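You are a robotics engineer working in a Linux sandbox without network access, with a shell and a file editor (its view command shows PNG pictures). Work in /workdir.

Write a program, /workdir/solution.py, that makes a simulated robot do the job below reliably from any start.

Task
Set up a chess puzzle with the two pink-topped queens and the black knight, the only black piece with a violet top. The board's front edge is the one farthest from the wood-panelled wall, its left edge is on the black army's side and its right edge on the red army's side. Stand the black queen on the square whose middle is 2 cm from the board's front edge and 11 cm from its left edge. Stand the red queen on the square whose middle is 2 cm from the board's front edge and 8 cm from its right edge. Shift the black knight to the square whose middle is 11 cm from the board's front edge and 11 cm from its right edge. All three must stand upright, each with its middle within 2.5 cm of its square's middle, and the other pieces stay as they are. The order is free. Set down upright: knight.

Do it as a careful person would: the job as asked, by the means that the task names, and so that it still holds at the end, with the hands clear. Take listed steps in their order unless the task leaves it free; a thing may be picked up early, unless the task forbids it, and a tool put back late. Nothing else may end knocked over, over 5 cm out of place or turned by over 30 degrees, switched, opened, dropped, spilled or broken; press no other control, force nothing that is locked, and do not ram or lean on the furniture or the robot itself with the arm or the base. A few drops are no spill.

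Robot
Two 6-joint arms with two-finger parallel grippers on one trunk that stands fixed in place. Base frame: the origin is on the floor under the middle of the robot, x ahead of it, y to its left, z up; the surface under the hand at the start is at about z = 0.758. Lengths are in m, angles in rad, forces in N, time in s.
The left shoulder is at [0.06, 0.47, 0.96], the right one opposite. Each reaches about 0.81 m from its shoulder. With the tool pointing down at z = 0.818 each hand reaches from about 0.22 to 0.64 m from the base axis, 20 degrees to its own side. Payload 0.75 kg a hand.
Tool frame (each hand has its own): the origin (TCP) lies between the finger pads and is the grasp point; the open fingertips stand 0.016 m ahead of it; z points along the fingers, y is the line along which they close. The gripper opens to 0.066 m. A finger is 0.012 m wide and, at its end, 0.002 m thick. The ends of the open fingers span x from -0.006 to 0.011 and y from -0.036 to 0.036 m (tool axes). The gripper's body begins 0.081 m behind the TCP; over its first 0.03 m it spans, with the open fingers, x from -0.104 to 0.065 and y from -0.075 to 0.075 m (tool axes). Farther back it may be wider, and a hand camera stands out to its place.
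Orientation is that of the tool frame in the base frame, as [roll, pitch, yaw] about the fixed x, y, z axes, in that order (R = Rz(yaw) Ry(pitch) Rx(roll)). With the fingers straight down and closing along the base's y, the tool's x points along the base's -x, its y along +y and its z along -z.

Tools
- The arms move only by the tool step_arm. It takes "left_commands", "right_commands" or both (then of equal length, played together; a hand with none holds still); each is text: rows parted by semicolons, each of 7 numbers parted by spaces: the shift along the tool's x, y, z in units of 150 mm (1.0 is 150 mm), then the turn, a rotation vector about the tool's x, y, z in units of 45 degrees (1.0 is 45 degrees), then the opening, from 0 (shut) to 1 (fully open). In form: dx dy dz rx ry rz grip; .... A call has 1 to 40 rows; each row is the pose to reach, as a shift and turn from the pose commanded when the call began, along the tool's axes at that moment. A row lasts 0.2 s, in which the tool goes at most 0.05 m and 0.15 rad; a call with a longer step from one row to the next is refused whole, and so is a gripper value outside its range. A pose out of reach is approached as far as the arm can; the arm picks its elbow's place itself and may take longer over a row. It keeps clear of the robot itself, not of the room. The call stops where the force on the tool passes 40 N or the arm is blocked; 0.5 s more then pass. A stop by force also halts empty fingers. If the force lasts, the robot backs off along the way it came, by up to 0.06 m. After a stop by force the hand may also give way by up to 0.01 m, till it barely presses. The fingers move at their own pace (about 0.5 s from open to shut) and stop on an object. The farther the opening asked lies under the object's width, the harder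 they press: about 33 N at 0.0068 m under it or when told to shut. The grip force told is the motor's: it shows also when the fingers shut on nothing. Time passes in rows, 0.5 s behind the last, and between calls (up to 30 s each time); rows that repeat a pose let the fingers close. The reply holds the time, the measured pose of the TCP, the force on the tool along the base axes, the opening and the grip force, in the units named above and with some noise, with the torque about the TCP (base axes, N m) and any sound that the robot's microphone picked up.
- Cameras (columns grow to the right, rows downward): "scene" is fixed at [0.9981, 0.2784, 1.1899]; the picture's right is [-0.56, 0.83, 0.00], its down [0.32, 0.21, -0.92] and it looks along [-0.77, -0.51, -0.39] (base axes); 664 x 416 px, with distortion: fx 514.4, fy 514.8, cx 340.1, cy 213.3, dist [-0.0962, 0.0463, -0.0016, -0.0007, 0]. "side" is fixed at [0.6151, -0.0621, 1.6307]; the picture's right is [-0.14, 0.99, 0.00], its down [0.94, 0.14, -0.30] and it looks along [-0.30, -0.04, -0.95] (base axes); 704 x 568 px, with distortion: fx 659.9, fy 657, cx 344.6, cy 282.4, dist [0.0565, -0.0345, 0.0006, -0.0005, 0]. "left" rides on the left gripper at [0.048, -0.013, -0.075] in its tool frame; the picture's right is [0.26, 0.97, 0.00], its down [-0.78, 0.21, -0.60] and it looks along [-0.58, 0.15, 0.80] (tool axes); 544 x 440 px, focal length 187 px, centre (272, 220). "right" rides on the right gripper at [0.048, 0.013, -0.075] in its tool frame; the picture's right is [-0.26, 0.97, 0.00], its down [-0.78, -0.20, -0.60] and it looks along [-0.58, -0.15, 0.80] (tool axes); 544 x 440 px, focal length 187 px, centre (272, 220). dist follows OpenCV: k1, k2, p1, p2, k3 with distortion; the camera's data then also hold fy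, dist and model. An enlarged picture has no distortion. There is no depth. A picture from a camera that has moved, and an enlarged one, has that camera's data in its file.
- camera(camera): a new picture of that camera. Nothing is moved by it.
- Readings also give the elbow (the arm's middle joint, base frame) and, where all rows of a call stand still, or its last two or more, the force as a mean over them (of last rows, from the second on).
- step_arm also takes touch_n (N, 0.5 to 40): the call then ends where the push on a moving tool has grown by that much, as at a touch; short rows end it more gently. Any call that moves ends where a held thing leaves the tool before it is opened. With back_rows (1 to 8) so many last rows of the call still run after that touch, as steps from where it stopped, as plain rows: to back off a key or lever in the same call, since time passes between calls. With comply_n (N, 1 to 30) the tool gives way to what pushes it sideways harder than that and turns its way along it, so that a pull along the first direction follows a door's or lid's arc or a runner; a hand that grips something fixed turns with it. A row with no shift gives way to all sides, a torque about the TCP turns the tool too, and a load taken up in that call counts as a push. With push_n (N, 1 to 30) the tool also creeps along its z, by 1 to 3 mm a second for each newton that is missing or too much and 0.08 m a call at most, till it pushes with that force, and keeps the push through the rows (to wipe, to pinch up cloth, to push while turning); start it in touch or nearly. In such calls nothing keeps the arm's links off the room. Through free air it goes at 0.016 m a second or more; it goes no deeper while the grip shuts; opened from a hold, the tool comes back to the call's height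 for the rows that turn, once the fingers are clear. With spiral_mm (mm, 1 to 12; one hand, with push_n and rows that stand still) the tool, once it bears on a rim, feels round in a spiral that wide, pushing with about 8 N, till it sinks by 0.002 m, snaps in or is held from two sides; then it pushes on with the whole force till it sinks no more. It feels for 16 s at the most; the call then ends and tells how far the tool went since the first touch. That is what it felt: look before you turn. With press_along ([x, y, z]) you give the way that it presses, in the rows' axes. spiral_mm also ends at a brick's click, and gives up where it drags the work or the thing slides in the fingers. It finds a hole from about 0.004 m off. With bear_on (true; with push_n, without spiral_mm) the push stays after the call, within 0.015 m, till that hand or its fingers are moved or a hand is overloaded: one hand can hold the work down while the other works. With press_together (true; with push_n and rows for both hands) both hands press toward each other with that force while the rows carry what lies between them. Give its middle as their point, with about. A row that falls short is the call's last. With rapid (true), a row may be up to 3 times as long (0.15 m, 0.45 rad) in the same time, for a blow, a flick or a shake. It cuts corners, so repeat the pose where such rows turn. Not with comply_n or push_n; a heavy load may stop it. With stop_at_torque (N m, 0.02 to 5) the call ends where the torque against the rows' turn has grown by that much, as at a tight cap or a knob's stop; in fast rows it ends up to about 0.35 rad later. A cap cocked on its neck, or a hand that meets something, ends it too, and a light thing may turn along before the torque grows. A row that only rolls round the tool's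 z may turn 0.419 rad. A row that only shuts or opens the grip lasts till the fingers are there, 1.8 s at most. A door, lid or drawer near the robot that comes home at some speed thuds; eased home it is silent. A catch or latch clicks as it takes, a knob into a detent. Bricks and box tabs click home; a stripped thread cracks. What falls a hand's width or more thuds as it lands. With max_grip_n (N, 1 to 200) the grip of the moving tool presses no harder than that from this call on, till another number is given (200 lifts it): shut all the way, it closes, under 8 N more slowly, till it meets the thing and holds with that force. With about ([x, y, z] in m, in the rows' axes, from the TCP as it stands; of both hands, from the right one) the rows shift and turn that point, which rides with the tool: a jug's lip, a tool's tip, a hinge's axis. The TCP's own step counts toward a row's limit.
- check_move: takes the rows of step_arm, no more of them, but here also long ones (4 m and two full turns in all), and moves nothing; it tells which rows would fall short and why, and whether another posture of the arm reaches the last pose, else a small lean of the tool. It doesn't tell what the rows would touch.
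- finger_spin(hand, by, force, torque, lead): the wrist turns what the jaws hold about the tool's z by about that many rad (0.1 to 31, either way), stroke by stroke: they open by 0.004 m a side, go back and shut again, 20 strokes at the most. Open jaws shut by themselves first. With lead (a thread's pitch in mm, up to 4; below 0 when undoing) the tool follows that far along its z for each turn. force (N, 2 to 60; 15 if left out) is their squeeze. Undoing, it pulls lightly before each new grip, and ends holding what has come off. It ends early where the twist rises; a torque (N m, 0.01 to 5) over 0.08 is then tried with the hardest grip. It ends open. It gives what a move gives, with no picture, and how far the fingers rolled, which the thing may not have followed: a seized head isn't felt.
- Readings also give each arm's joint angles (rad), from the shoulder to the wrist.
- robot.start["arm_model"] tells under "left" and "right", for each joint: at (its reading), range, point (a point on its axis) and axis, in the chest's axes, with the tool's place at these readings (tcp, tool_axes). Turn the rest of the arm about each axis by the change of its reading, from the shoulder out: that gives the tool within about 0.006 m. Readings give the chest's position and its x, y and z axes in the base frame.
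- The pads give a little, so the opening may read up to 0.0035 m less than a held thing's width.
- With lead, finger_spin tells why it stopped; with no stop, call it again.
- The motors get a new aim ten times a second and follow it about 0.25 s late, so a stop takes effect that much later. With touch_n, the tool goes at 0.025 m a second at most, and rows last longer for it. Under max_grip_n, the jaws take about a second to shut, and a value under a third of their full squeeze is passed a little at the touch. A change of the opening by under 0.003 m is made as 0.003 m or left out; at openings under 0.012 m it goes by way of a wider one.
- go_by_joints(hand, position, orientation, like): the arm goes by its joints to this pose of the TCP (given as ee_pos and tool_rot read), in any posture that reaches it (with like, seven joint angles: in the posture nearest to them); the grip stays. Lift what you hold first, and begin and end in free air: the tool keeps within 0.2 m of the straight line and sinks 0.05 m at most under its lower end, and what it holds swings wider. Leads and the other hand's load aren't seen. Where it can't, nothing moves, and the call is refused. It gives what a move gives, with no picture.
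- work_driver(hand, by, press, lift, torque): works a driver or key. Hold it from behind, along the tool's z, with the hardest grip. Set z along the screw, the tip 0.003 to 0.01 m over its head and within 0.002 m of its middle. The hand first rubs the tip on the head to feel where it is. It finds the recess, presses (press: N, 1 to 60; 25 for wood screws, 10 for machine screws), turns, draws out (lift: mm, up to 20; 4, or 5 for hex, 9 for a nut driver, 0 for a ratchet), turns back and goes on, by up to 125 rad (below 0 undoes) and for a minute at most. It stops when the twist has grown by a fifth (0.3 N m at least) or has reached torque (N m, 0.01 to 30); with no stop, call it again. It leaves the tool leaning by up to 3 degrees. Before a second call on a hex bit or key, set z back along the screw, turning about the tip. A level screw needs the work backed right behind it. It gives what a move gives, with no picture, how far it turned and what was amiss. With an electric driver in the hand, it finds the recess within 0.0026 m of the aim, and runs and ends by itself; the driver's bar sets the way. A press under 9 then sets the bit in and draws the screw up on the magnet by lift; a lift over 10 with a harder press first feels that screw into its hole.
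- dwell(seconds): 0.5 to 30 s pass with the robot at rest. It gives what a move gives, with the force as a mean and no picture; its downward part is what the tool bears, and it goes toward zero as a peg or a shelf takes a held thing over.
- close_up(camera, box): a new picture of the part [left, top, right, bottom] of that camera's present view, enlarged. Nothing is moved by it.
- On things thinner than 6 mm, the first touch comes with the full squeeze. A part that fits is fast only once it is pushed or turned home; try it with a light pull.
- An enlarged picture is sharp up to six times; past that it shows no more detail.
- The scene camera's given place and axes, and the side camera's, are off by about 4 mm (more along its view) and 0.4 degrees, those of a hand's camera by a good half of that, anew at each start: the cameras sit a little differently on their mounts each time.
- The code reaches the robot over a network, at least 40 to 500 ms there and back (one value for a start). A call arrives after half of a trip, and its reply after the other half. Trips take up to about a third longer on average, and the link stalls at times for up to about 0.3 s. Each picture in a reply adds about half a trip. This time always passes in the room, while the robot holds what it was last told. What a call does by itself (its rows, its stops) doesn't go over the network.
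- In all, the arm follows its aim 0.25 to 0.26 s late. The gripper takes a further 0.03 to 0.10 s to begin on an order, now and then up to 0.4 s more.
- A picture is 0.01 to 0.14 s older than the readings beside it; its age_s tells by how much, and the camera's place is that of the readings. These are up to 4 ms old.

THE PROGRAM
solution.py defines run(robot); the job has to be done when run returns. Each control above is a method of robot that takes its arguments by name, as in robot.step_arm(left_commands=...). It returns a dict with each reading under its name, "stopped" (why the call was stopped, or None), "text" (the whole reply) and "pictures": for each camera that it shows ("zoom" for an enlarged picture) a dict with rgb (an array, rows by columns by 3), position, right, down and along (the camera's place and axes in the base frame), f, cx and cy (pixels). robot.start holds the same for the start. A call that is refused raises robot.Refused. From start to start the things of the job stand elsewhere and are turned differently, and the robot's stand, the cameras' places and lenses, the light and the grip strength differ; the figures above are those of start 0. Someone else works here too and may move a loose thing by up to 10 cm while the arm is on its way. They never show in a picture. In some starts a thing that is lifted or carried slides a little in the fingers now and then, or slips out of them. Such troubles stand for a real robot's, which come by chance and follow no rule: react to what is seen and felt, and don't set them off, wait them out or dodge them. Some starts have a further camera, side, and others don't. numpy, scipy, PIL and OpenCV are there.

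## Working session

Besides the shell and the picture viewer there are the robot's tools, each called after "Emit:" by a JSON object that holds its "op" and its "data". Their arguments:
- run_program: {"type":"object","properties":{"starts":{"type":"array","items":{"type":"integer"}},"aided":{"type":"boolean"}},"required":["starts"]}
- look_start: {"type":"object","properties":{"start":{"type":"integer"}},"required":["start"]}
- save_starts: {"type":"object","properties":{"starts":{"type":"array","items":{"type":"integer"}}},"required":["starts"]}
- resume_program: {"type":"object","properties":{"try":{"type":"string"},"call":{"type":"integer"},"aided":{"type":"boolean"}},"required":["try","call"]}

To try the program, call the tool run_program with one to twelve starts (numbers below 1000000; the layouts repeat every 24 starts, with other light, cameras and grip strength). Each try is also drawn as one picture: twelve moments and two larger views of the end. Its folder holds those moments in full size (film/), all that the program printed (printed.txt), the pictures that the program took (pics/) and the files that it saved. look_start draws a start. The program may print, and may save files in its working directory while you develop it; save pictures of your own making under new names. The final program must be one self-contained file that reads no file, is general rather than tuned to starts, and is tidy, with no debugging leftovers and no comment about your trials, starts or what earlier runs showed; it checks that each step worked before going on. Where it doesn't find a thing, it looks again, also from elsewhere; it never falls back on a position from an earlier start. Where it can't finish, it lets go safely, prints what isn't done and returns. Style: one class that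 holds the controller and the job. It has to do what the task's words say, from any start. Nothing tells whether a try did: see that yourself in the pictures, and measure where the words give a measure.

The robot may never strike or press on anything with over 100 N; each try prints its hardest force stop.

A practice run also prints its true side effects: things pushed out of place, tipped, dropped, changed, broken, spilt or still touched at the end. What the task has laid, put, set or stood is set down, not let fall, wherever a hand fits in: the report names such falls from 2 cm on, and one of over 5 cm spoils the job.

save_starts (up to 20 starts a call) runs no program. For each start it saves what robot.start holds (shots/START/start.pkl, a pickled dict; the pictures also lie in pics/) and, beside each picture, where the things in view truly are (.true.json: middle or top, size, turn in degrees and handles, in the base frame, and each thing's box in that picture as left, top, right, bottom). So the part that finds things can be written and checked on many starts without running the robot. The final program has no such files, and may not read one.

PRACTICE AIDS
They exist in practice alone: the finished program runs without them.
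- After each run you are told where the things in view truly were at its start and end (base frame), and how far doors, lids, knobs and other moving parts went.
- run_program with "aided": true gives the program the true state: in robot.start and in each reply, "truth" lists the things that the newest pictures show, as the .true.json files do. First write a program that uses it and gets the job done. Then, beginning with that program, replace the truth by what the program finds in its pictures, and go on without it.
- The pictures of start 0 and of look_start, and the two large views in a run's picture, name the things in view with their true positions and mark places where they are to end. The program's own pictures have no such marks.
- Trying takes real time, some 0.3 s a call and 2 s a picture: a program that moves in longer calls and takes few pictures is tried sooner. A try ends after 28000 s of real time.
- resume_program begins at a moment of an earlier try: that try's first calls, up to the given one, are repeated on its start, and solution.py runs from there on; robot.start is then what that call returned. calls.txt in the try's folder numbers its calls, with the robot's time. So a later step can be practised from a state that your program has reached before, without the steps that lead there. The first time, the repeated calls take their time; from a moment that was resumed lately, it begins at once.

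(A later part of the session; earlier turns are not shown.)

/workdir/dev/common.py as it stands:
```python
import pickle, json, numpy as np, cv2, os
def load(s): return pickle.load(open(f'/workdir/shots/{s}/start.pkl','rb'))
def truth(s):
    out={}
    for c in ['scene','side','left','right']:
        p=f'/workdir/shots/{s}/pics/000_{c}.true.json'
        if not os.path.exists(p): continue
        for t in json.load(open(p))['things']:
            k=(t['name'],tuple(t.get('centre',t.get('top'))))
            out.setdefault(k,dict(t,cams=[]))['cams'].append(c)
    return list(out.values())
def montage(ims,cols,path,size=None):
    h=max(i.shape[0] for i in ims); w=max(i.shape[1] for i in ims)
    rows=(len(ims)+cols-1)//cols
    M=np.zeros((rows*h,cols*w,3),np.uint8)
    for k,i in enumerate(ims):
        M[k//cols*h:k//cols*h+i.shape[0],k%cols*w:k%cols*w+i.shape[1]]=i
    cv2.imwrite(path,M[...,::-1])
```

View /workdir/view/m2.png

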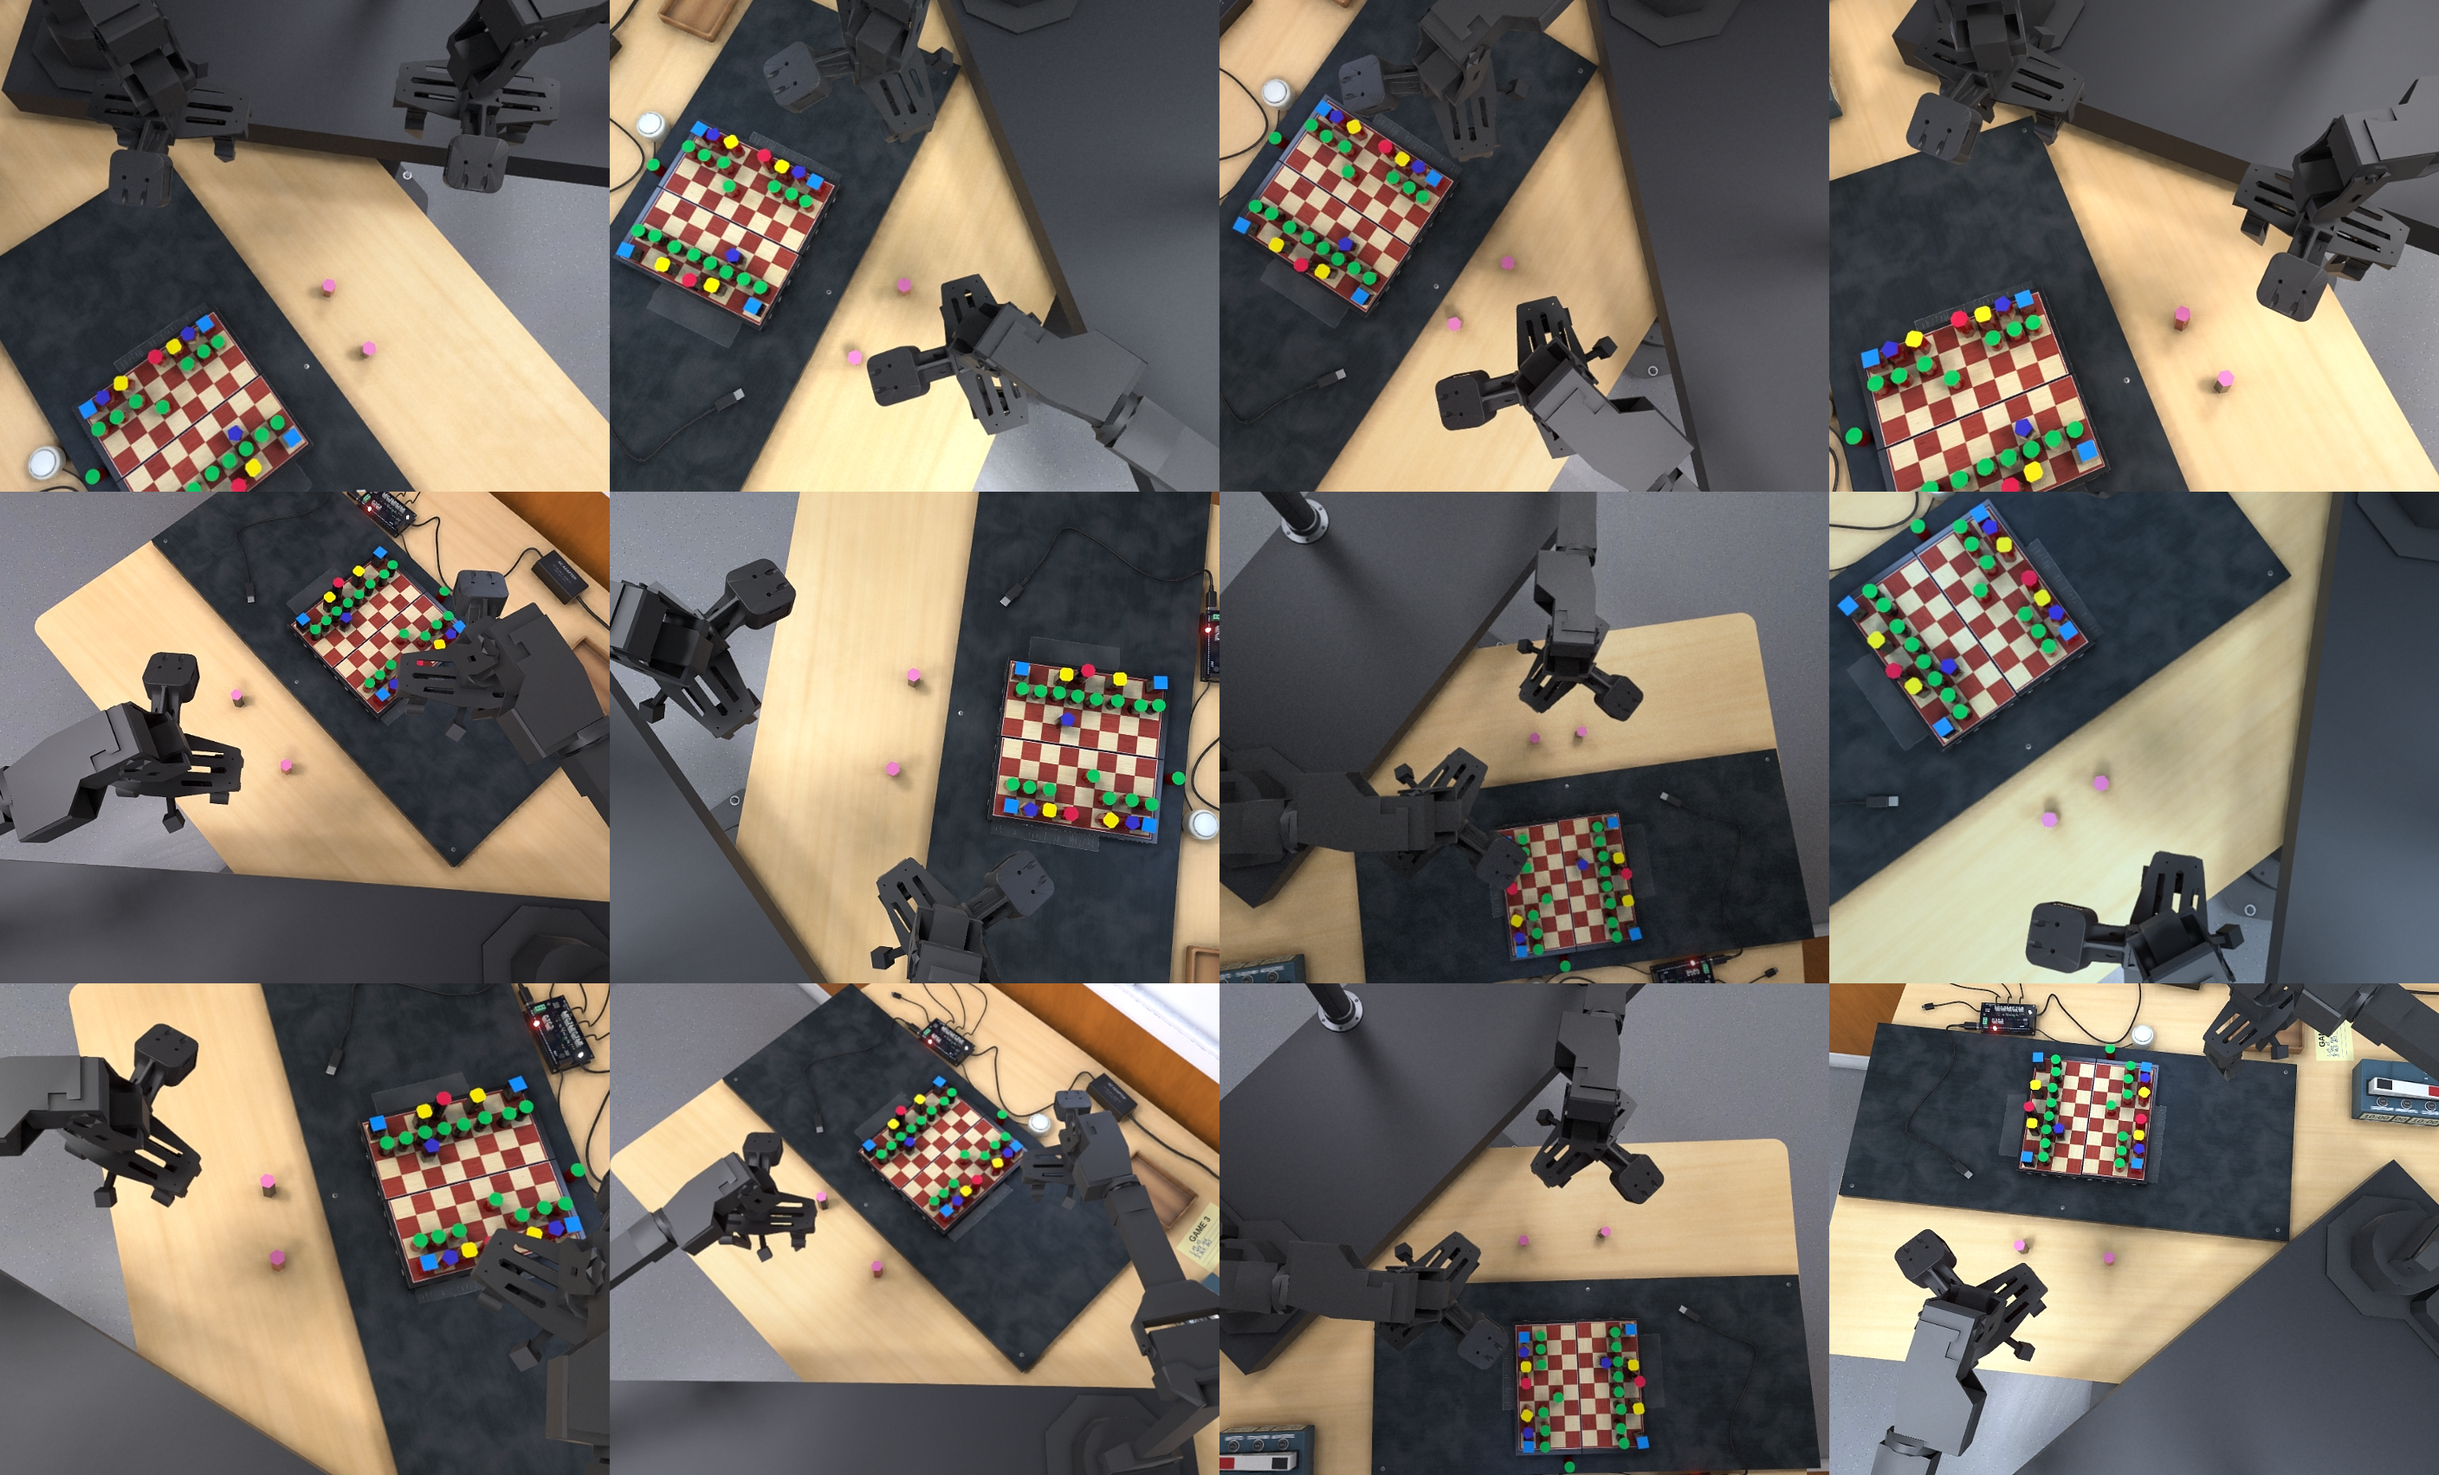

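```bash
cd /workdir; cat > solution.py <<'E'
import numpy as np, pickle, time
from scipy.spatial.transform import Rotation as Rot
np.set_printoptions(precision=4,suppress=True,linewidth=150)
def frame(heading,tilt):
    return Rot.from_euler('z',heading).as_matrix()@Rot.from_euler('y',-tilt).as_matrix()@np.diag([-1.,1,-1])
class C:
    def __init__(s,robot):
        s.r=robot; s.last=robot.start; s.log=[]
    def pose(s,h='right'):
        return np.array(s.last[h+'_ee_pos']),Rot.from_euler('xyz',s.last[h+'_tool_rot']).as_matrix()
    def move(s,p,R,g=1,h='right',step=0.03,**k):
        p0,R0=s.pose(h)
        d=R0.T@(np.array(p)-p0); w=Rot.from_matrix(R0.T@R).as_rotvec()
        n=int(max(1,np.ceil(np.linalg.norm(d)/step),np.ceil(np.linalg.norm(w)/0.12)))
        rows=';'.join(' '.join('%.5f'%v for v in [*(d*i/n/0.15),*(w*i/n/(np.pi/4)),g]) for i in range(1,n+1))
        s.last=s.r.step_arm(**{h+'_commands':rows},**k)
        p1,R1=s.pose(h)
        print('move',h,np.array(p),'err mm',(p1-p)*1000,'deg',np.degrees(Rot.from_matrix(R1@R.T).as_rotvec()),'F',s.last[h+'_force'],s.last['stopped'],list(s.last['pictures']),s.last['t'],s.last[h+'_joint angles'])
        s.log.append(('move',s.last))
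    def zoom(s,cam,pt,rad,tag):
        c=s.r.start['pictures'][cam]
        v=np.array(pt)-c['position']; z=v@c['along']
        u=c['cx']+c['f']*(v@c['right'])/z; w=c['cy']+c['f']*(v@c['down'])/z; r=c['f']*rad/z
        H,W=c['rgb'].shape[:2]
        box=[int(max(0,u-r)),int(max(0,w-r)),int(min(W,u+r)),int(min(H,w+r))]
        o=s.r.close_up(camera=cam,box=box)
        print(tag,box,o['text'],list(o),{k:(v if k!='rgb' else v.shape) for k,v in o['pictures']['zoom'].items()})
        s.log.append((tag,o))
def run(robot):
    c=C(robot)
    c.log.append(('start',robot.start))
    c.zoom('scene',[0.672,-0.178,0.778],0.18,'board_scene')
    c.zoom('side',[0.672,-0.178,0.778],0.16,'board_side')
    c.move([0.3,0.3,1.05],frame(0,0),h='left')
    print(c.last['text'])
    # side-on views of the hand
    cam=robot.start['pictures']['scene']['position']
    p=np.array([0.5,-0.15,0.98]); a=np.arctan2(*(cam-p)[1::-1])
    for k,(hd,g) in enumerate([(a,1),(a,0.3),(a-np.pi/2,0.3)]):
        c.move(p,frame(hd,0),g); c.move(p,frame(hd,0),g)
        c.zoom('scene',p+[0,0,0.07],0.13,'hand%d'%k)
        c.zoom('scene',p+[0,0,0.02],0.05,'tip%d'%k)
    for p,hd,t in [([0.55,-0.22,0.92],30,0),([0.6,-0.2,0.92],30,20),([0.65,-0.15,0.92],30,35),([0.65,-0.15,0.88],45,35),([0.671,-0.13,0.87],35,35),([0.6,-0.1,0.88],35,35),([0.53,0.04,0.86],48,40),([0.42,-0.05,0.86],48,10),([0.42,-0.05,0.88],-20,0)]:
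        for i in range(3): c.move(p,frame(np.radians(hd),np.radians(t)),0.7)
        o=robot.camera(camera='right'); c.log.append(('cam',o))
        o=robot.close_up(camera='right',box=[136,80,408,300]); c.log.append(('camzoom',o))
    print(o['text'],list(o))
    print(robot.check_move(right_commands='-2 0 0 0 0 0 1'))
    pickle.dump(c.log,open('log.pkl','wb'))
E
```

```text
(no output)
```

Emit:
{"op": "run_program", "data": {"starts": [5], "aided": true}}

```text
start 5: the program ran to its end; ended at 43 s after 61 calls; force stops 0; side effects: none; picture: runs/003_start5/film.png
truly, at the start (base frame, m): chess knight middle [0.671, -0.13, 0.798], turned 29.0 degrees; chess square e5 top [0.651, -0.178, 0.778], turned -135.0 degrees; chess queen middle [0.54, 0.059, 0.763], turned 178.0 degrees; chess square h4 top [0.612, -0.095, 0.778], turned -135.0 degrees; chess queen middle [0.43, -0.037, 0.763], turned 65.0 degrees; chess square h6 top [0.572, -0.138, 0.778], turned -135.0 degrees; chess rook middle [0.532, -0.181, 0.795], turned -136.0 degrees; chess knight middle [0.551, -0.202, 0.798], turned -105.0 degrees; chess pawn middle [0.554, -0.159, 0.793], turned -143.0 degrees; chess bishop middle [0.571, -0.217, 0.798], turned -49.0 degrees; chess pawn middle [0.57, -0.176, 0.793], turned 175.0 degrees; chess king middle [0.589, -0.237, 0.803], turned -93.0 degrees; chess pawn middle [0.591, -0.196, 0.793], turned -80.0 degrees; chess bishop middle [0.63, -0.279, 0.798], turned -77.0 degrees; chess board middle [0.628, -0.222, 0.769], turned -135.0 degrees; chess pawn middle [0.653, -0.218, 0.793], turned -141.0 degrees
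truly, at the end (base frame, m): chess knight middle [0.671, -0.13, 0.798], turned 29.0 degrees; chess square e5 top [0.651, -0.178, 0.778], turned -135.0 degrees; chess queen middle [0.54, 0.059, 0.763], turned 178.0 degrees; chess square h4 top [0.612, -0.095, 0.778], turned -135.0 degrees; chess queen middle [0.43, -0.037, 0.763], turned 65.0 degrees; chess square h6 top [0.572, -0.138, 0.778], turned -135.0 degrees; chess rook middle [0.532, -0.181, 0.795], turned -136.0 degrees; chess pawn middle [0.554, -0.159, 0.793], turned -143.0 degrees; chess pawn middle [0.57, -0.176, 0.793], turned 175.0 degrees; chess knight middle [0.551, -0.202, 0.798], turned -105.0 degrees; chess bishop middle [0.571, -0.217, 0.798], turned -49.0 degrees; chess pawn middle [0.591, -0.196, 0.793], turned -80.0 degrees; chess pawn middle [0.651, -0.057, 0.793], turned -97.0 degrees; chess rook middle [0.667, -0.033, 0.795], turned -135.0 degrees; chess king middle [0.589, -0.237, 0.803], turned -93.0 degrees; chess pawn middle [0.67, -0.075, 0.793], turned 15.0 degrees
truly, parts that move: chess board half turns from 0 (shut) to 180 (open) degrees: 0 at the start, 0 to 0 on the way, 0 at the end
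t: row 1 (row 1: joint 2 at its end (1 is at the shoulder); short by 0.204 m and 0.0 rad; no clear posture reaches the last pose from here)', 'right hand would fall short': 'row 1 (row 1: joint 2 at its end (1 is at the shoulder); short by 0.204 m and 0.0 rad; no clear posture reaches the last pose from here)', 'truth': [{'name': 'chess knight', 'centre': [0.671, -0.13, 0.798], 'size': [0.021, 0.02, 0.04], 'yaw': 29.0, 'tilt': 0, 'foot_top_z': [0.778, 0.818]}, {'name': 'chess square e5', 'top': [0.651, -0.178, 0.778], 'size': [0.008, 0.008], 'yaw': -135.0}, {'name': 'chess queen', 'centre': [0.54, 0.059, 0.763], 'size': [0.021, 0.018, 0.046], 'yaw': 178.0, 'tilt': 0, 'foot_top_z': [0.74, 0.786]}, {'name': 'chess square h4', 'top': [0.612, -0.095, 0.778], 'size': [0.008, 0.008], 'yaw': -135.0}, {'name': 'chess queen', 'centre': [0.43, -0.037, 0.763], 'size': [0.021, 0.018, 0.046], 'yaw': 65.0, 'tilt': 0, 'foot_top_z': [0.74, 0.786]}, {'name': 'chess square h6', 'top': [0.572, -0.138, 0.778], 'size': [0.008, 0.008], 'yaw': -135.0}, {'name': 'chess rook', 'centre': [0.532, -0.181, 0.795], 'size': [0.019, 0.019, 0.035], 'yaw': -136.0, 'tilt': 0, 'foot_top_z': [0.778, 0.813]}, {'name': 'chess pawn', 'centre': [0.554, -0.159, 0.793], 'size': [0.018, 0.018, 0.03], 'yaw': -143.0, 'tilt': 0, 'foot_top_z': [0.778, 0.807]}, {'name': 'chess pawn', 'centre': [0.57, -0.176, 0.793], 'size': [0.018, 0.018, 0.03], 'yaw': 175.0, 'tilt': 0, 'foot_top_z': [0.778, 0.807]}, {'name': 'chess knight', 'centre': [0.551, -0.202, 0.798], 'size': [0.021, 0.02, 0.04], 'yaw': -105.0, 'tilt': 0, 'foot_top_z': [0.778, 0.819]}, {'name': 'chess bishop', 'centre': [0.571, -0.217, 0.798], 'size': [0.018, 0.018, 0.04], 'yaw': -49.0, 'tilt': 0, 'foot_top_z': [0.778, 0.819]}, {'name': 'chess pawn', 'centre': [0.591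, -0.196, 0.793], 'size': [0.018, 0.018, 0.03], 'yaw': -80.0, 'tilt': 0, 'foot_top_z': [0.778, 0.807]}, {'name': 'chess pawn', 'centre': [0.651, -0.057, 0.793], 'size': [0.018, 0.018, 0.03], 'yaw': -97.0, 'tilt': 0, 'foot_top_z': [0.778, 0.807]}, {'name': 'chess rook', 'centre': [0.667, -0.033, 0.795], 'size': [0.019, 0.019, 0.035], 'yaw': -135.0, 'tilt': 0, 'foot_top_z': [0.778, 0.813]}, {'name': 'chess king', 'centre': [0.589, -0.237, 0.803], 'size': [0.019, 0.019, 0.051], 'yaw': -93.0, 'tilt': 0, 'foot_top_z': [0.778, 0.829]}, {'name': 'chess pawn', 'centre': [0.67, -0.075, 0.793], 'size': [0.018, 0.018, 0.03], 'yaw': 15.0, 'tilt': 0, 'foot_top_z': [0.778, 0.807]}], 'pictures': {}}
```

```bash
cd /workdir; ls runs/003_start5 runs/003_start5/pics | head -40; cut -c1-420 runs/003_start5/printed.txt; head -20 runs/003_start5/calls.txt | cut -c1-200
```

```text
runs/003_start5:
calls.txt
film
film.png
log.pkl
pics
printed.txt
solution.py

runs/003_start5/pics:
000_left.json
000_left.png
000_right.json
000_right.png
000_scene.json
000_scene.png
000_side.json
000_side.png
001_zoom.json
001_zoom.png
002_zoom.json
002_zoom.png
006_zoom.json
006_zoom.png
007_zoom.json
007_zoom.png
011_zoom.json
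011_zoom.png
012_zoom.json
012_zoom.png
016_zoom.json
016_zoom.png
017_zoom.json
017_zoom.png
021_right.json
021_right.png
023_zoom.json
023_zoom.png
027_right.json
027_right.png
board_scene [49, 201, 325, 416] 1.86 times; it has an f, cx and cy of its own ['stopped', 'text', '1.86 times; it has an f, cx and cy of its own', 'truth', 'pictures'] {'position': array([1.0504, 0.2685, 1.1931]), 'right': array([-0.498 ,  0.8672,  0.    ]), 'down': array([ 0.3412,  0.1959, -0.9194]), 'along': array([-0.7972, -0.4579, -0.3934]), 'f': 956.3, 'cx': 626.9, 'cy': 22.8, 'age_s': 0.081, 'rgb': (415, 664, 3
board_side [416, 170, 664, 418] 2.29 times; it has an f, cx and cy of its own ['stopped', 'text', '2.29 times; it has an f, cx and cy of its own', 'truth', 'pictures'] {'position': array([ 0.4093, -0.1079,  1.6609]), 'right': array([ 0.7998, -0.6002,  0.    ]), 'down': array([-0.5949, -0.7928, -0.1324]), 'along': array([ 0.0795,  0.1059, -0.9912]), 'f': 1578.9, 'cx': -92.3, 'cy': 258.3, 'age_s': 0.065, 'rgb': (570, 7
move left [0.3  0.3  1.05] err mm [ 0.5 -3.3 -1. ] deg [-0.1478  0.4013 -0.2053] F [8.4, -7.8, 7.4] None [] 2.0 [0.62, -0.202, 0.0, 1.831, 0.007, 1.518, 0.614]
t: 2.0
left_ee_pos: [0.3005, 0.2967, 1.049]
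left_tool_rot: [-3.139, -0.007, 3.138]
left_force: [8.4, -7.8, 7.4]
left_moment: [0.31, 0.22, 0.04]
left_finger_gap: 0.0661
left_grasp_force: 0.1
left_joint angles: [0.62, -0.202, 0.0, 1.831, 0.007, 1.518, 0.614]
left_elbow: [0.0583, 0.471, 1.2659]
right_ee_pos: [0.3608, -0.2116, 0.9988]
right_tool_rot: [-3.134, -0.007, -3.14]
right_force: [-1.7, -1.9, -0.7]
right_moment: [0.18, -0.11, 0.02]
right_finger_gap: 0.0661
right_grasp_force: 0.0
right_joint angles: [0.71, 0.147, 0.0, 1.592, 0.0, 1.415, 0.707]
right_elbow: [0.1379, -0.4029, 1.2478]
left joints allow a turn about the tool's z of: [3.665, -2.443]
chest position: [-0.0, -0.0002, 0.9599]
chest axes: [[1.0, 0.0, 0.0], [0.0, 1.0, 0.0], [0.0, 0.0, 1.0]]
move right [ 0.5  -0.15  0.98] err mm [-2.3  0.3  2.5] deg [ 0.0728  0.0551 -0.258 ] F [-22.2, -15.2, -7.5] None [] 3.8 [0.632, 0.735, 0.0, 0.705, 0.002, 1.703, -0.014]
move right [ 0.5  -0.15  0.98] err mm [-0.5  0.6  0.6] deg [0.0029 0.1465 0.3148] F [-22.9, -16.1, -7.7] None [] 4.5 [0.63, 0.747, 0.0, 0.689, 0.002, 1.709, -0.026]
hand0 [176, 12, 370, 207] 2.09 times; it has an f, cx and cy of its own ['stopped', 'text', '2.09 times; it has an f, cx and cy of its own', 'truth', 'pictures'] {'position': array([1.0504, 0.2685, 1.1931]), 'right': array([-0.498 ,  0.8672,  0.    ]), 'down': array([ 0.3412,  0.1959, -0.9194]), 'along': array([-0.7972, -0.4579, -0.3934]), 'f': 1073.3, 'cx': 474.9, 'cy': 428.0, 'age_s': 0.049, 'rgb': (415, 664, 3)}
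tip0 [239, 109, 311, 182] 5.64 times; it has an f, cx and cy of its own ['stopped', 'text', '5.64 times; it has an f, cx and cy of its own', 'truth', 'pictures'] {'position': array([1.0504, 0.2685, 1.1931]), 'right': array([-0.498 ,  0.8672,  0.    ]), 'down': array([ 0.3412,  0.1959, -0.9194]), 'along': array([-0.7972, -0.4579, -0.3934]), 'f': 2903.5, 'cx': 701.2, 'cy': 591.4, 'age_s': 0.036, 'rgb': (415, 664, 3)}
move right [ 0.5  -0.15  0.98] err mm [ 2.   0.7 -3.5] deg [ 0.0425 -0.1117  0.143 ] F [4.1, 3.6, 4.0] None [] 6.1 [0.627, 0.749, 0.0, 0.698, 0.002, 1.693, -0.026]
move right [ 0.5  -0.15  0.98] err mm [ 1.7  0.5 -4.2] deg [0.0726 0.0552 0.0284] F [10.5, 7.4, 3.9] None [] 6.8 [0.627, 0.749, 0.0, 0.7, 0.0, 1.693, -0.024]
hand1 [176, 12, 370, 207] 2.09 times; it has an f, cx and cy of its own ['stopped', 'text', '2.09 times; it has an f, cx and cy of its own', 'truth', 'pictures'] {'position': array([1.0504, 0.2685, 1.1931]), 'right': array([-0.498 ,  0.8672,  0.    ]), 'down': array([ 0.3412,  0.1959, -0.9194]), 'along': array([-0.7972, -0.4579, -0.3934]), 'f': 1073.3, 'cx': 474.9, 'cy': 428.0, 'age_s': 0.066, 'rgb': (415, 664, 3)}
tip1 [239, 109, 311, 182] 5.64 times; it has an f, cx and cy of its own ['stopped', 'text', '5.64 times; it has an f, cx and cy of its own', 'truth', 'pictures'] {'position': array([1.0504, 0.2685, 1.1931]), 'right': array([-0.498 ,  0.8672,  0.    ]), 'down': array([ 0.3412,  0.1959, -0.9194]), 'along': array([-0.7972, -0.4579, -0.3934]), 'f': 2903.5, 'cx': 701.2, 'cy': 591.4, 'age_s': 0.033, 'rgb': (415, 664, 3)}
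move right [ 0.5  -0.15  0.98] err mm [-0.7 -2.2 -3.8] deg [-0.5418  0.7103  0.178 ] F [-13.3, -9.6, -8.0] None [] 10.4 [0.627, 0.749, 0.0, 0.7, 0.0, 1.709, 1.543]
move right [ 0.5  -0.15  0.98] err mm [ 0.5 -0.9 -3.7] deg [-0.2054  0.4619 -0.3371] F [21.8, 15.2, 6.2] None [] 11.2 [0.627, 0.749, 0.0, 0.7, 0.002, 1.702, 1.553]
hand2 [176, 12, 370, 207] 2.09 times; it has an f, cx and cy of its own ['stopped', 'text', '2.09 times; it has an f, cx and cy of its own', 'truth', 'pictures'] {'position': array([1.0504, 0.2685, 1.1931]), 'right': array([-0.498 ,  0.8672,  0.    ]), 'down': array([ 0.3412,  0.1959, -0.9194]), 'along': array([-0.7972, -0.4579, -0.3934]), 'f': 1073.3, 'cx': 474.9, 'cy': 428.0, 'age_s': 0.034, 'rgb': (415, 664, 3)}
tip2 [239, 109, 311, 182] 5.64 times; it has an f, cx and cy of its own ['stopped', 'text', '5.64 times; it has an f, cx and cy of its own', 'truth', 'pictures'] {'position': array([1.0504, 0.2685, 1.1931]), 'right': array([-0.498 ,  0.8672,  0.    ]), 'down': array([ 0.3412,  0.1959, -0.9194]), 'along': array([-0.7972, -0.4579, -0.3934]), 'f': 2903.5, 'cx': 701.2, 'cy': 591.4, 'age_s': 0.067, 'rgb': (415, 664, 3)}
move right [ 0.55 -0.22  0.92] err mm [ 0.2  3.2 10.7] deg [ 0.9349 -0.9824 -0.1685] F [12.4, 7.6, 5.6] None [] 14.6 [0.475, 0.747, 0.0, 0.855, 0.007, 1.518, -0.047]
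move right [ 0.55 -0.22  0.92] err mm [0.  0.7 7.2] deg [ 0.3634 -0.5841 -0.1148] F [-1.8, -0.5, 3.9] None [] 15.4 [0.473, 0.752, 0.0, 0.859, 0.0, 1.522, -0.049]
move right [ 0.55 -0.22  0.92] err mm [-0.1 -0.7  1.3] deg [-0.0202 -0.0117  0.2861] F [0.6, 1.4, 5.9] None [] 16.2 [0.471, 0.761, 0.0, 0.86, 0.0, 1.52, -0.059]
move right [ 0.6  -0.2   0.92] err mm [ -2.5  -1.2 -26.5] deg [-1.3282  2.4792 -0.0858] F [20.9, 10.2, -0.6] None [] 17.6 [0.457, 0.745, 0.0, 1.012, 0.024, 1.086, -0.073]
move right [ 0.6  -0.2   0.92] err mm [ 0.5  0.  -0.3] deg [-0.0547 -0.2919 -0.0711] F [25.3, 12.5, 1.1] None [] 18.4 [0.457, 0.7, 0.0, 1.018, 0.023, 1.073, -0.073]
move right [ 0.6  -0.2   0.92] err mm [ 0.3  0.2 -0.2] deg [ 0.0384 -0.2381 -0.089 ] F [12.9, 5.8, -2.8] None [] 19.2 [0.457, 0.698, 0.0, 1.019, 0.024, 1.073, -0.073]
move right [ 0.65 -0.15  0.92] err mm [-0.9 -2.2 23.3] deg [ 0.521  -1.2303  0.1661] F [-17.1, -8.4, -0.2] None [] 20.7 [0.489, 0.775, 0.0, 0.892, 0.026, 0.843, -0.051]
move right [ 0.65 -0.15  0.92] err mm [ 0.1 -0.6  0.2] deg [0.1334 0.2004 0.1504] F [-22.6, -12.1, -1.3] None [] 21.5 [0.489, 0.815, 0.0, 0.885, 0.033, 0.834, -0.051]
move right [ 0.65 -0.15  0.92] err mm [ 0.4  0.2 -0.9] deg [0.2312 0.1245 0.1835] F [-21.5, -11.8, -0.5] None [] 22.3 [0.489, 0.819, 0.0, 0.881, 0.033, 0.833, -0.051]
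move right [ 0.65 -0.15  0.88] err mm [0.1 3.3 0.8] deg [-0.2656 -0.4373 -0.5667] F [-26.3, -11.0, -0.7] None [] 23.6 [0.449, 0.88, 0.0, 0.895, 0.251, 0.794, -0.456]
move right [ 0.65 -0.15  0.88] err mm [1.3 0.6 1.4] deg [ 0.1886 -0.2275  0.1062] F [-13.6, -5.7, 1.8] None [] 24.4 [0.438, 0.88, 0.0, 0.895, 0.279, 0.799, -0.487]
move right [ 0.65 -0.15  0.88] err mm [-0.1  0.2 -1.3] deg [0.2056 0.0328 0.1867] F [8.3, 4.5, 4.1] None [] 25.2 [0.438, 0.881, 0.0, 0.902, 0.283, 0.798, -0.492]
move right [ 0.671 -0.13   0.87 ] err mm [-0.2 -3.5 -0.2] deg [-0.293   0.2048  0.1287] F [-27.1, -14.9, 0.7] None [] 26.5 [0.482, 1.018, 0.0, 0.665, 0.098, 0.862, -0.173]
move right [ 0.671 -0.13   0.87 ] err mm [ 0.9  0.2 -0.2] deg [-0.1336 -0.1032 -0.0191] F [-28.6, -16.7, -1.9] None [] 27.3 [0.487, 1.03, 0.0, 0.641, 0.091, 0.867, -0.162]
move right [ 0.671 -0.13   0.87 ] err mm [ 0.7  1.2 -1.6] deg [ 0.2139  0.07   -0.0365] F [11.9, 5.3, 4.2] None [] 28.1 [0.487, 1.031, 0.0, 0.644, 0.098, 0.86, -0.162]
move right [ 0.6  -0.1   0.88] err mm [ -1.9  -3.  -23.5] deg [-0.8988  1.669  -0.0401] F [22.6, 14.8, -3.0] None [] 29.5 [0.595, 0.815, 0.0, 1.093, 0.017, 0.66, -0.026]
move right [ 0.6  -0.1   0.88] err mm [-1.6 -0.1 -1.5] deg [-0.3808  0.0034 -0.1171] F [9.7, 5.0, -6.2] None [] 30.3 [0.602, 0.778, 0.0, 1.096, 0.0, 0.661, -0.01]
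move right [ 0.6  -0.1   0.88] err mm [-2.1  0.  -1.1] deg [-0.2982  0.1317 -0.1906] F [-2.2, -0.1, -8.2] None [] 31.1 [0.602, 0.777, 0.0, 1.094, 0.002, 0.665, -0.009]
move right [0.53 0.04 0.86] err mm [ 3.8 -0.9 27.2] deg [ 0.9007 -1.8206  0.0175] F [-17.2, -18.4, 0.5] None [] 33.1 [0.82, 0.885, 0.0, 0.915, 0.005, 0.611, -0.026]
move right [0.53 0.04 0.86] err mm [0.9 0.9 0.2] deg [-0.1711 -0.3524  0.1894] F [-15.1, -17.3, 3.3] None [] 33.8 [0.826, 0.932, 0.0, 0.901, 0.009, 0.611, -0.024]
move right [0.53 0.04 0.86] err mm [-0.4  2.2  0.1] deg [0.3451 0.1368 0.0987] F [-12.6, -14.2, 1.2] None [] 34.6 [0.826, 0.934, 0.0, 0.899, 0.023, 0.609, -0.026]
move right [ 0.42 -0.05  0.86] err mm [ -0.4  -0.3 -17.8] deg [-0.8908  0.6834 -0.1963] F [16.0, 16.1, -5.6] None [] 36.6 [0.866, 0.716, 0.0, 1.222, -0.007, 1.051, 0.033]
move right [ 0.42 -0.05  0.86] err mm [-0.9  0.5  0.6] deg [0.1226 0.0106 0.121 ] F [13.7, 17.5, -2.7] None [] 37.4 [0.866, 0.679, 0.0, 1.225, -0.003, 1.061, 0.026]
move right [ 0.42 -0.05  0.86] err mm [-0.8 -0.3  0.7] deg [0.0799 0.049  0.1783] F [8.3, 10.9, -5.8] None [] 38.2 [0.864, 0.679, 0.0, 1.227, -0.002, 1.061, 0.023]
move right [ 0.42 -0.05  0.88] err mm [ 0.9  0.2 18.6] deg [ 0.8375 -1.155   0.3218] F [-17.6, -19.4, -3.7] None [] 41.2 [0.862, 0.768, 0.0, 0.925, -0.005, 1.426, 1.206]
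move right [ 0.42 -0.05  0.88] err mm [-0.6  0.8  2.9] deg [ 0.3795  0.1057 -0.0308] F [-3.2, -3.3, 3.7] None [] 42.0 [0.862, 0.796, 0.0, 0.923, 0.005, 1.419, 1.21]
move right [ 0.42 -0.05  0.88] err mm [-0.3  0.4 -2.1] deg [ 0.0128  0.3004 -0.2018] F [-12.5, -15.2, 0.1] None [] 42.7 [0.862, 0.806, 0.0, 0.923, 0.005, 1.417, 1.213]
2.00 times; it has an f, cx and cy of its own ['stopped', 'text', '2.00 times; it has an f, cx and cy of its own', 'truth', 'pictures']
{'stopped': None, 'text': 'right hand would fall short: row 1 (row 1: joint 2 at its end (1 is at the shoulder); short by 0.204 m and 0.0 rad; no clear posture reaches the last pose from here)', 'right hand would fall short': 'row 1 (row 1: joint 2 at its end (1 is at the shoulder); short by 0.204 m and 0.0 rad; no clear posture reaches the last pose from here)', 'truth': [{'name': 'chess knight', 'centre': [0.671, -
1 0.1 s close_up
2 0.2 s close_up
3 2.0 s step_arm
4 3.8 s step_arm
5 4.5 s step_arm
6 4.6 s close_up
7 4.8 s close_up
8 6.1 s step_arm
9 6.8 s step_arm
10 6.9 s close_up
11 7.0 s close_up
12 10.4 s step_arm
13 11.2 s step_arm
14 11.3 s close_up
15 11.4 s close_up
16 14.6 s step_arm
17 15.4 s step_arm
18 16.2 s step_arm
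19 16.2 s camera
20 16.3 s close_up
```

View /workdir/runs/003_start5/film.png

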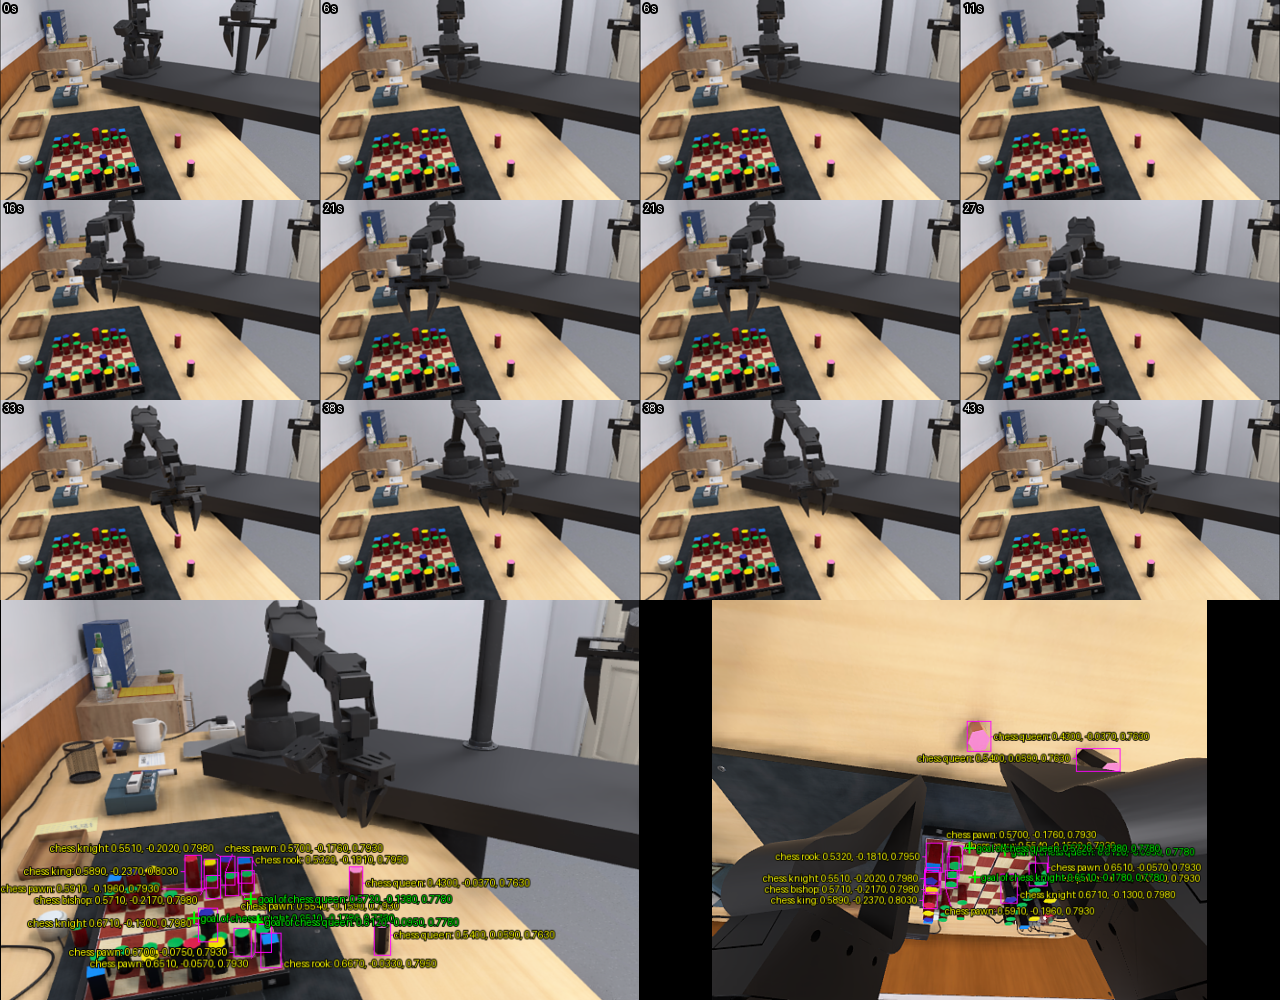

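```bash
cd /workdir; python3 - <<'E'
import sys; sys.path.insert(0,'dev')
from common import *
L=pickle.load(open('runs/003_start5/log.pkl','rb'))
D={k:v for k,v in L}
g=lambda im:(255*(im/255.)**0.6).astype(np.uint8)
montage([g(D[k]['pictures']['zoom']['rgb']) for k in ['hand0','hand1','hand2','tip0','tip1','tip2']],3,'view/a.png')
montage([D[k]['pictures']['zoom']['rgb'] for k in ['board_scene','board_side']],2,'view/b.png')
montage([v['pictures']['right']['rgb'] for k,v in L if k=='cam'],3,'view/c.png')
E
```

```text
(no output)
```

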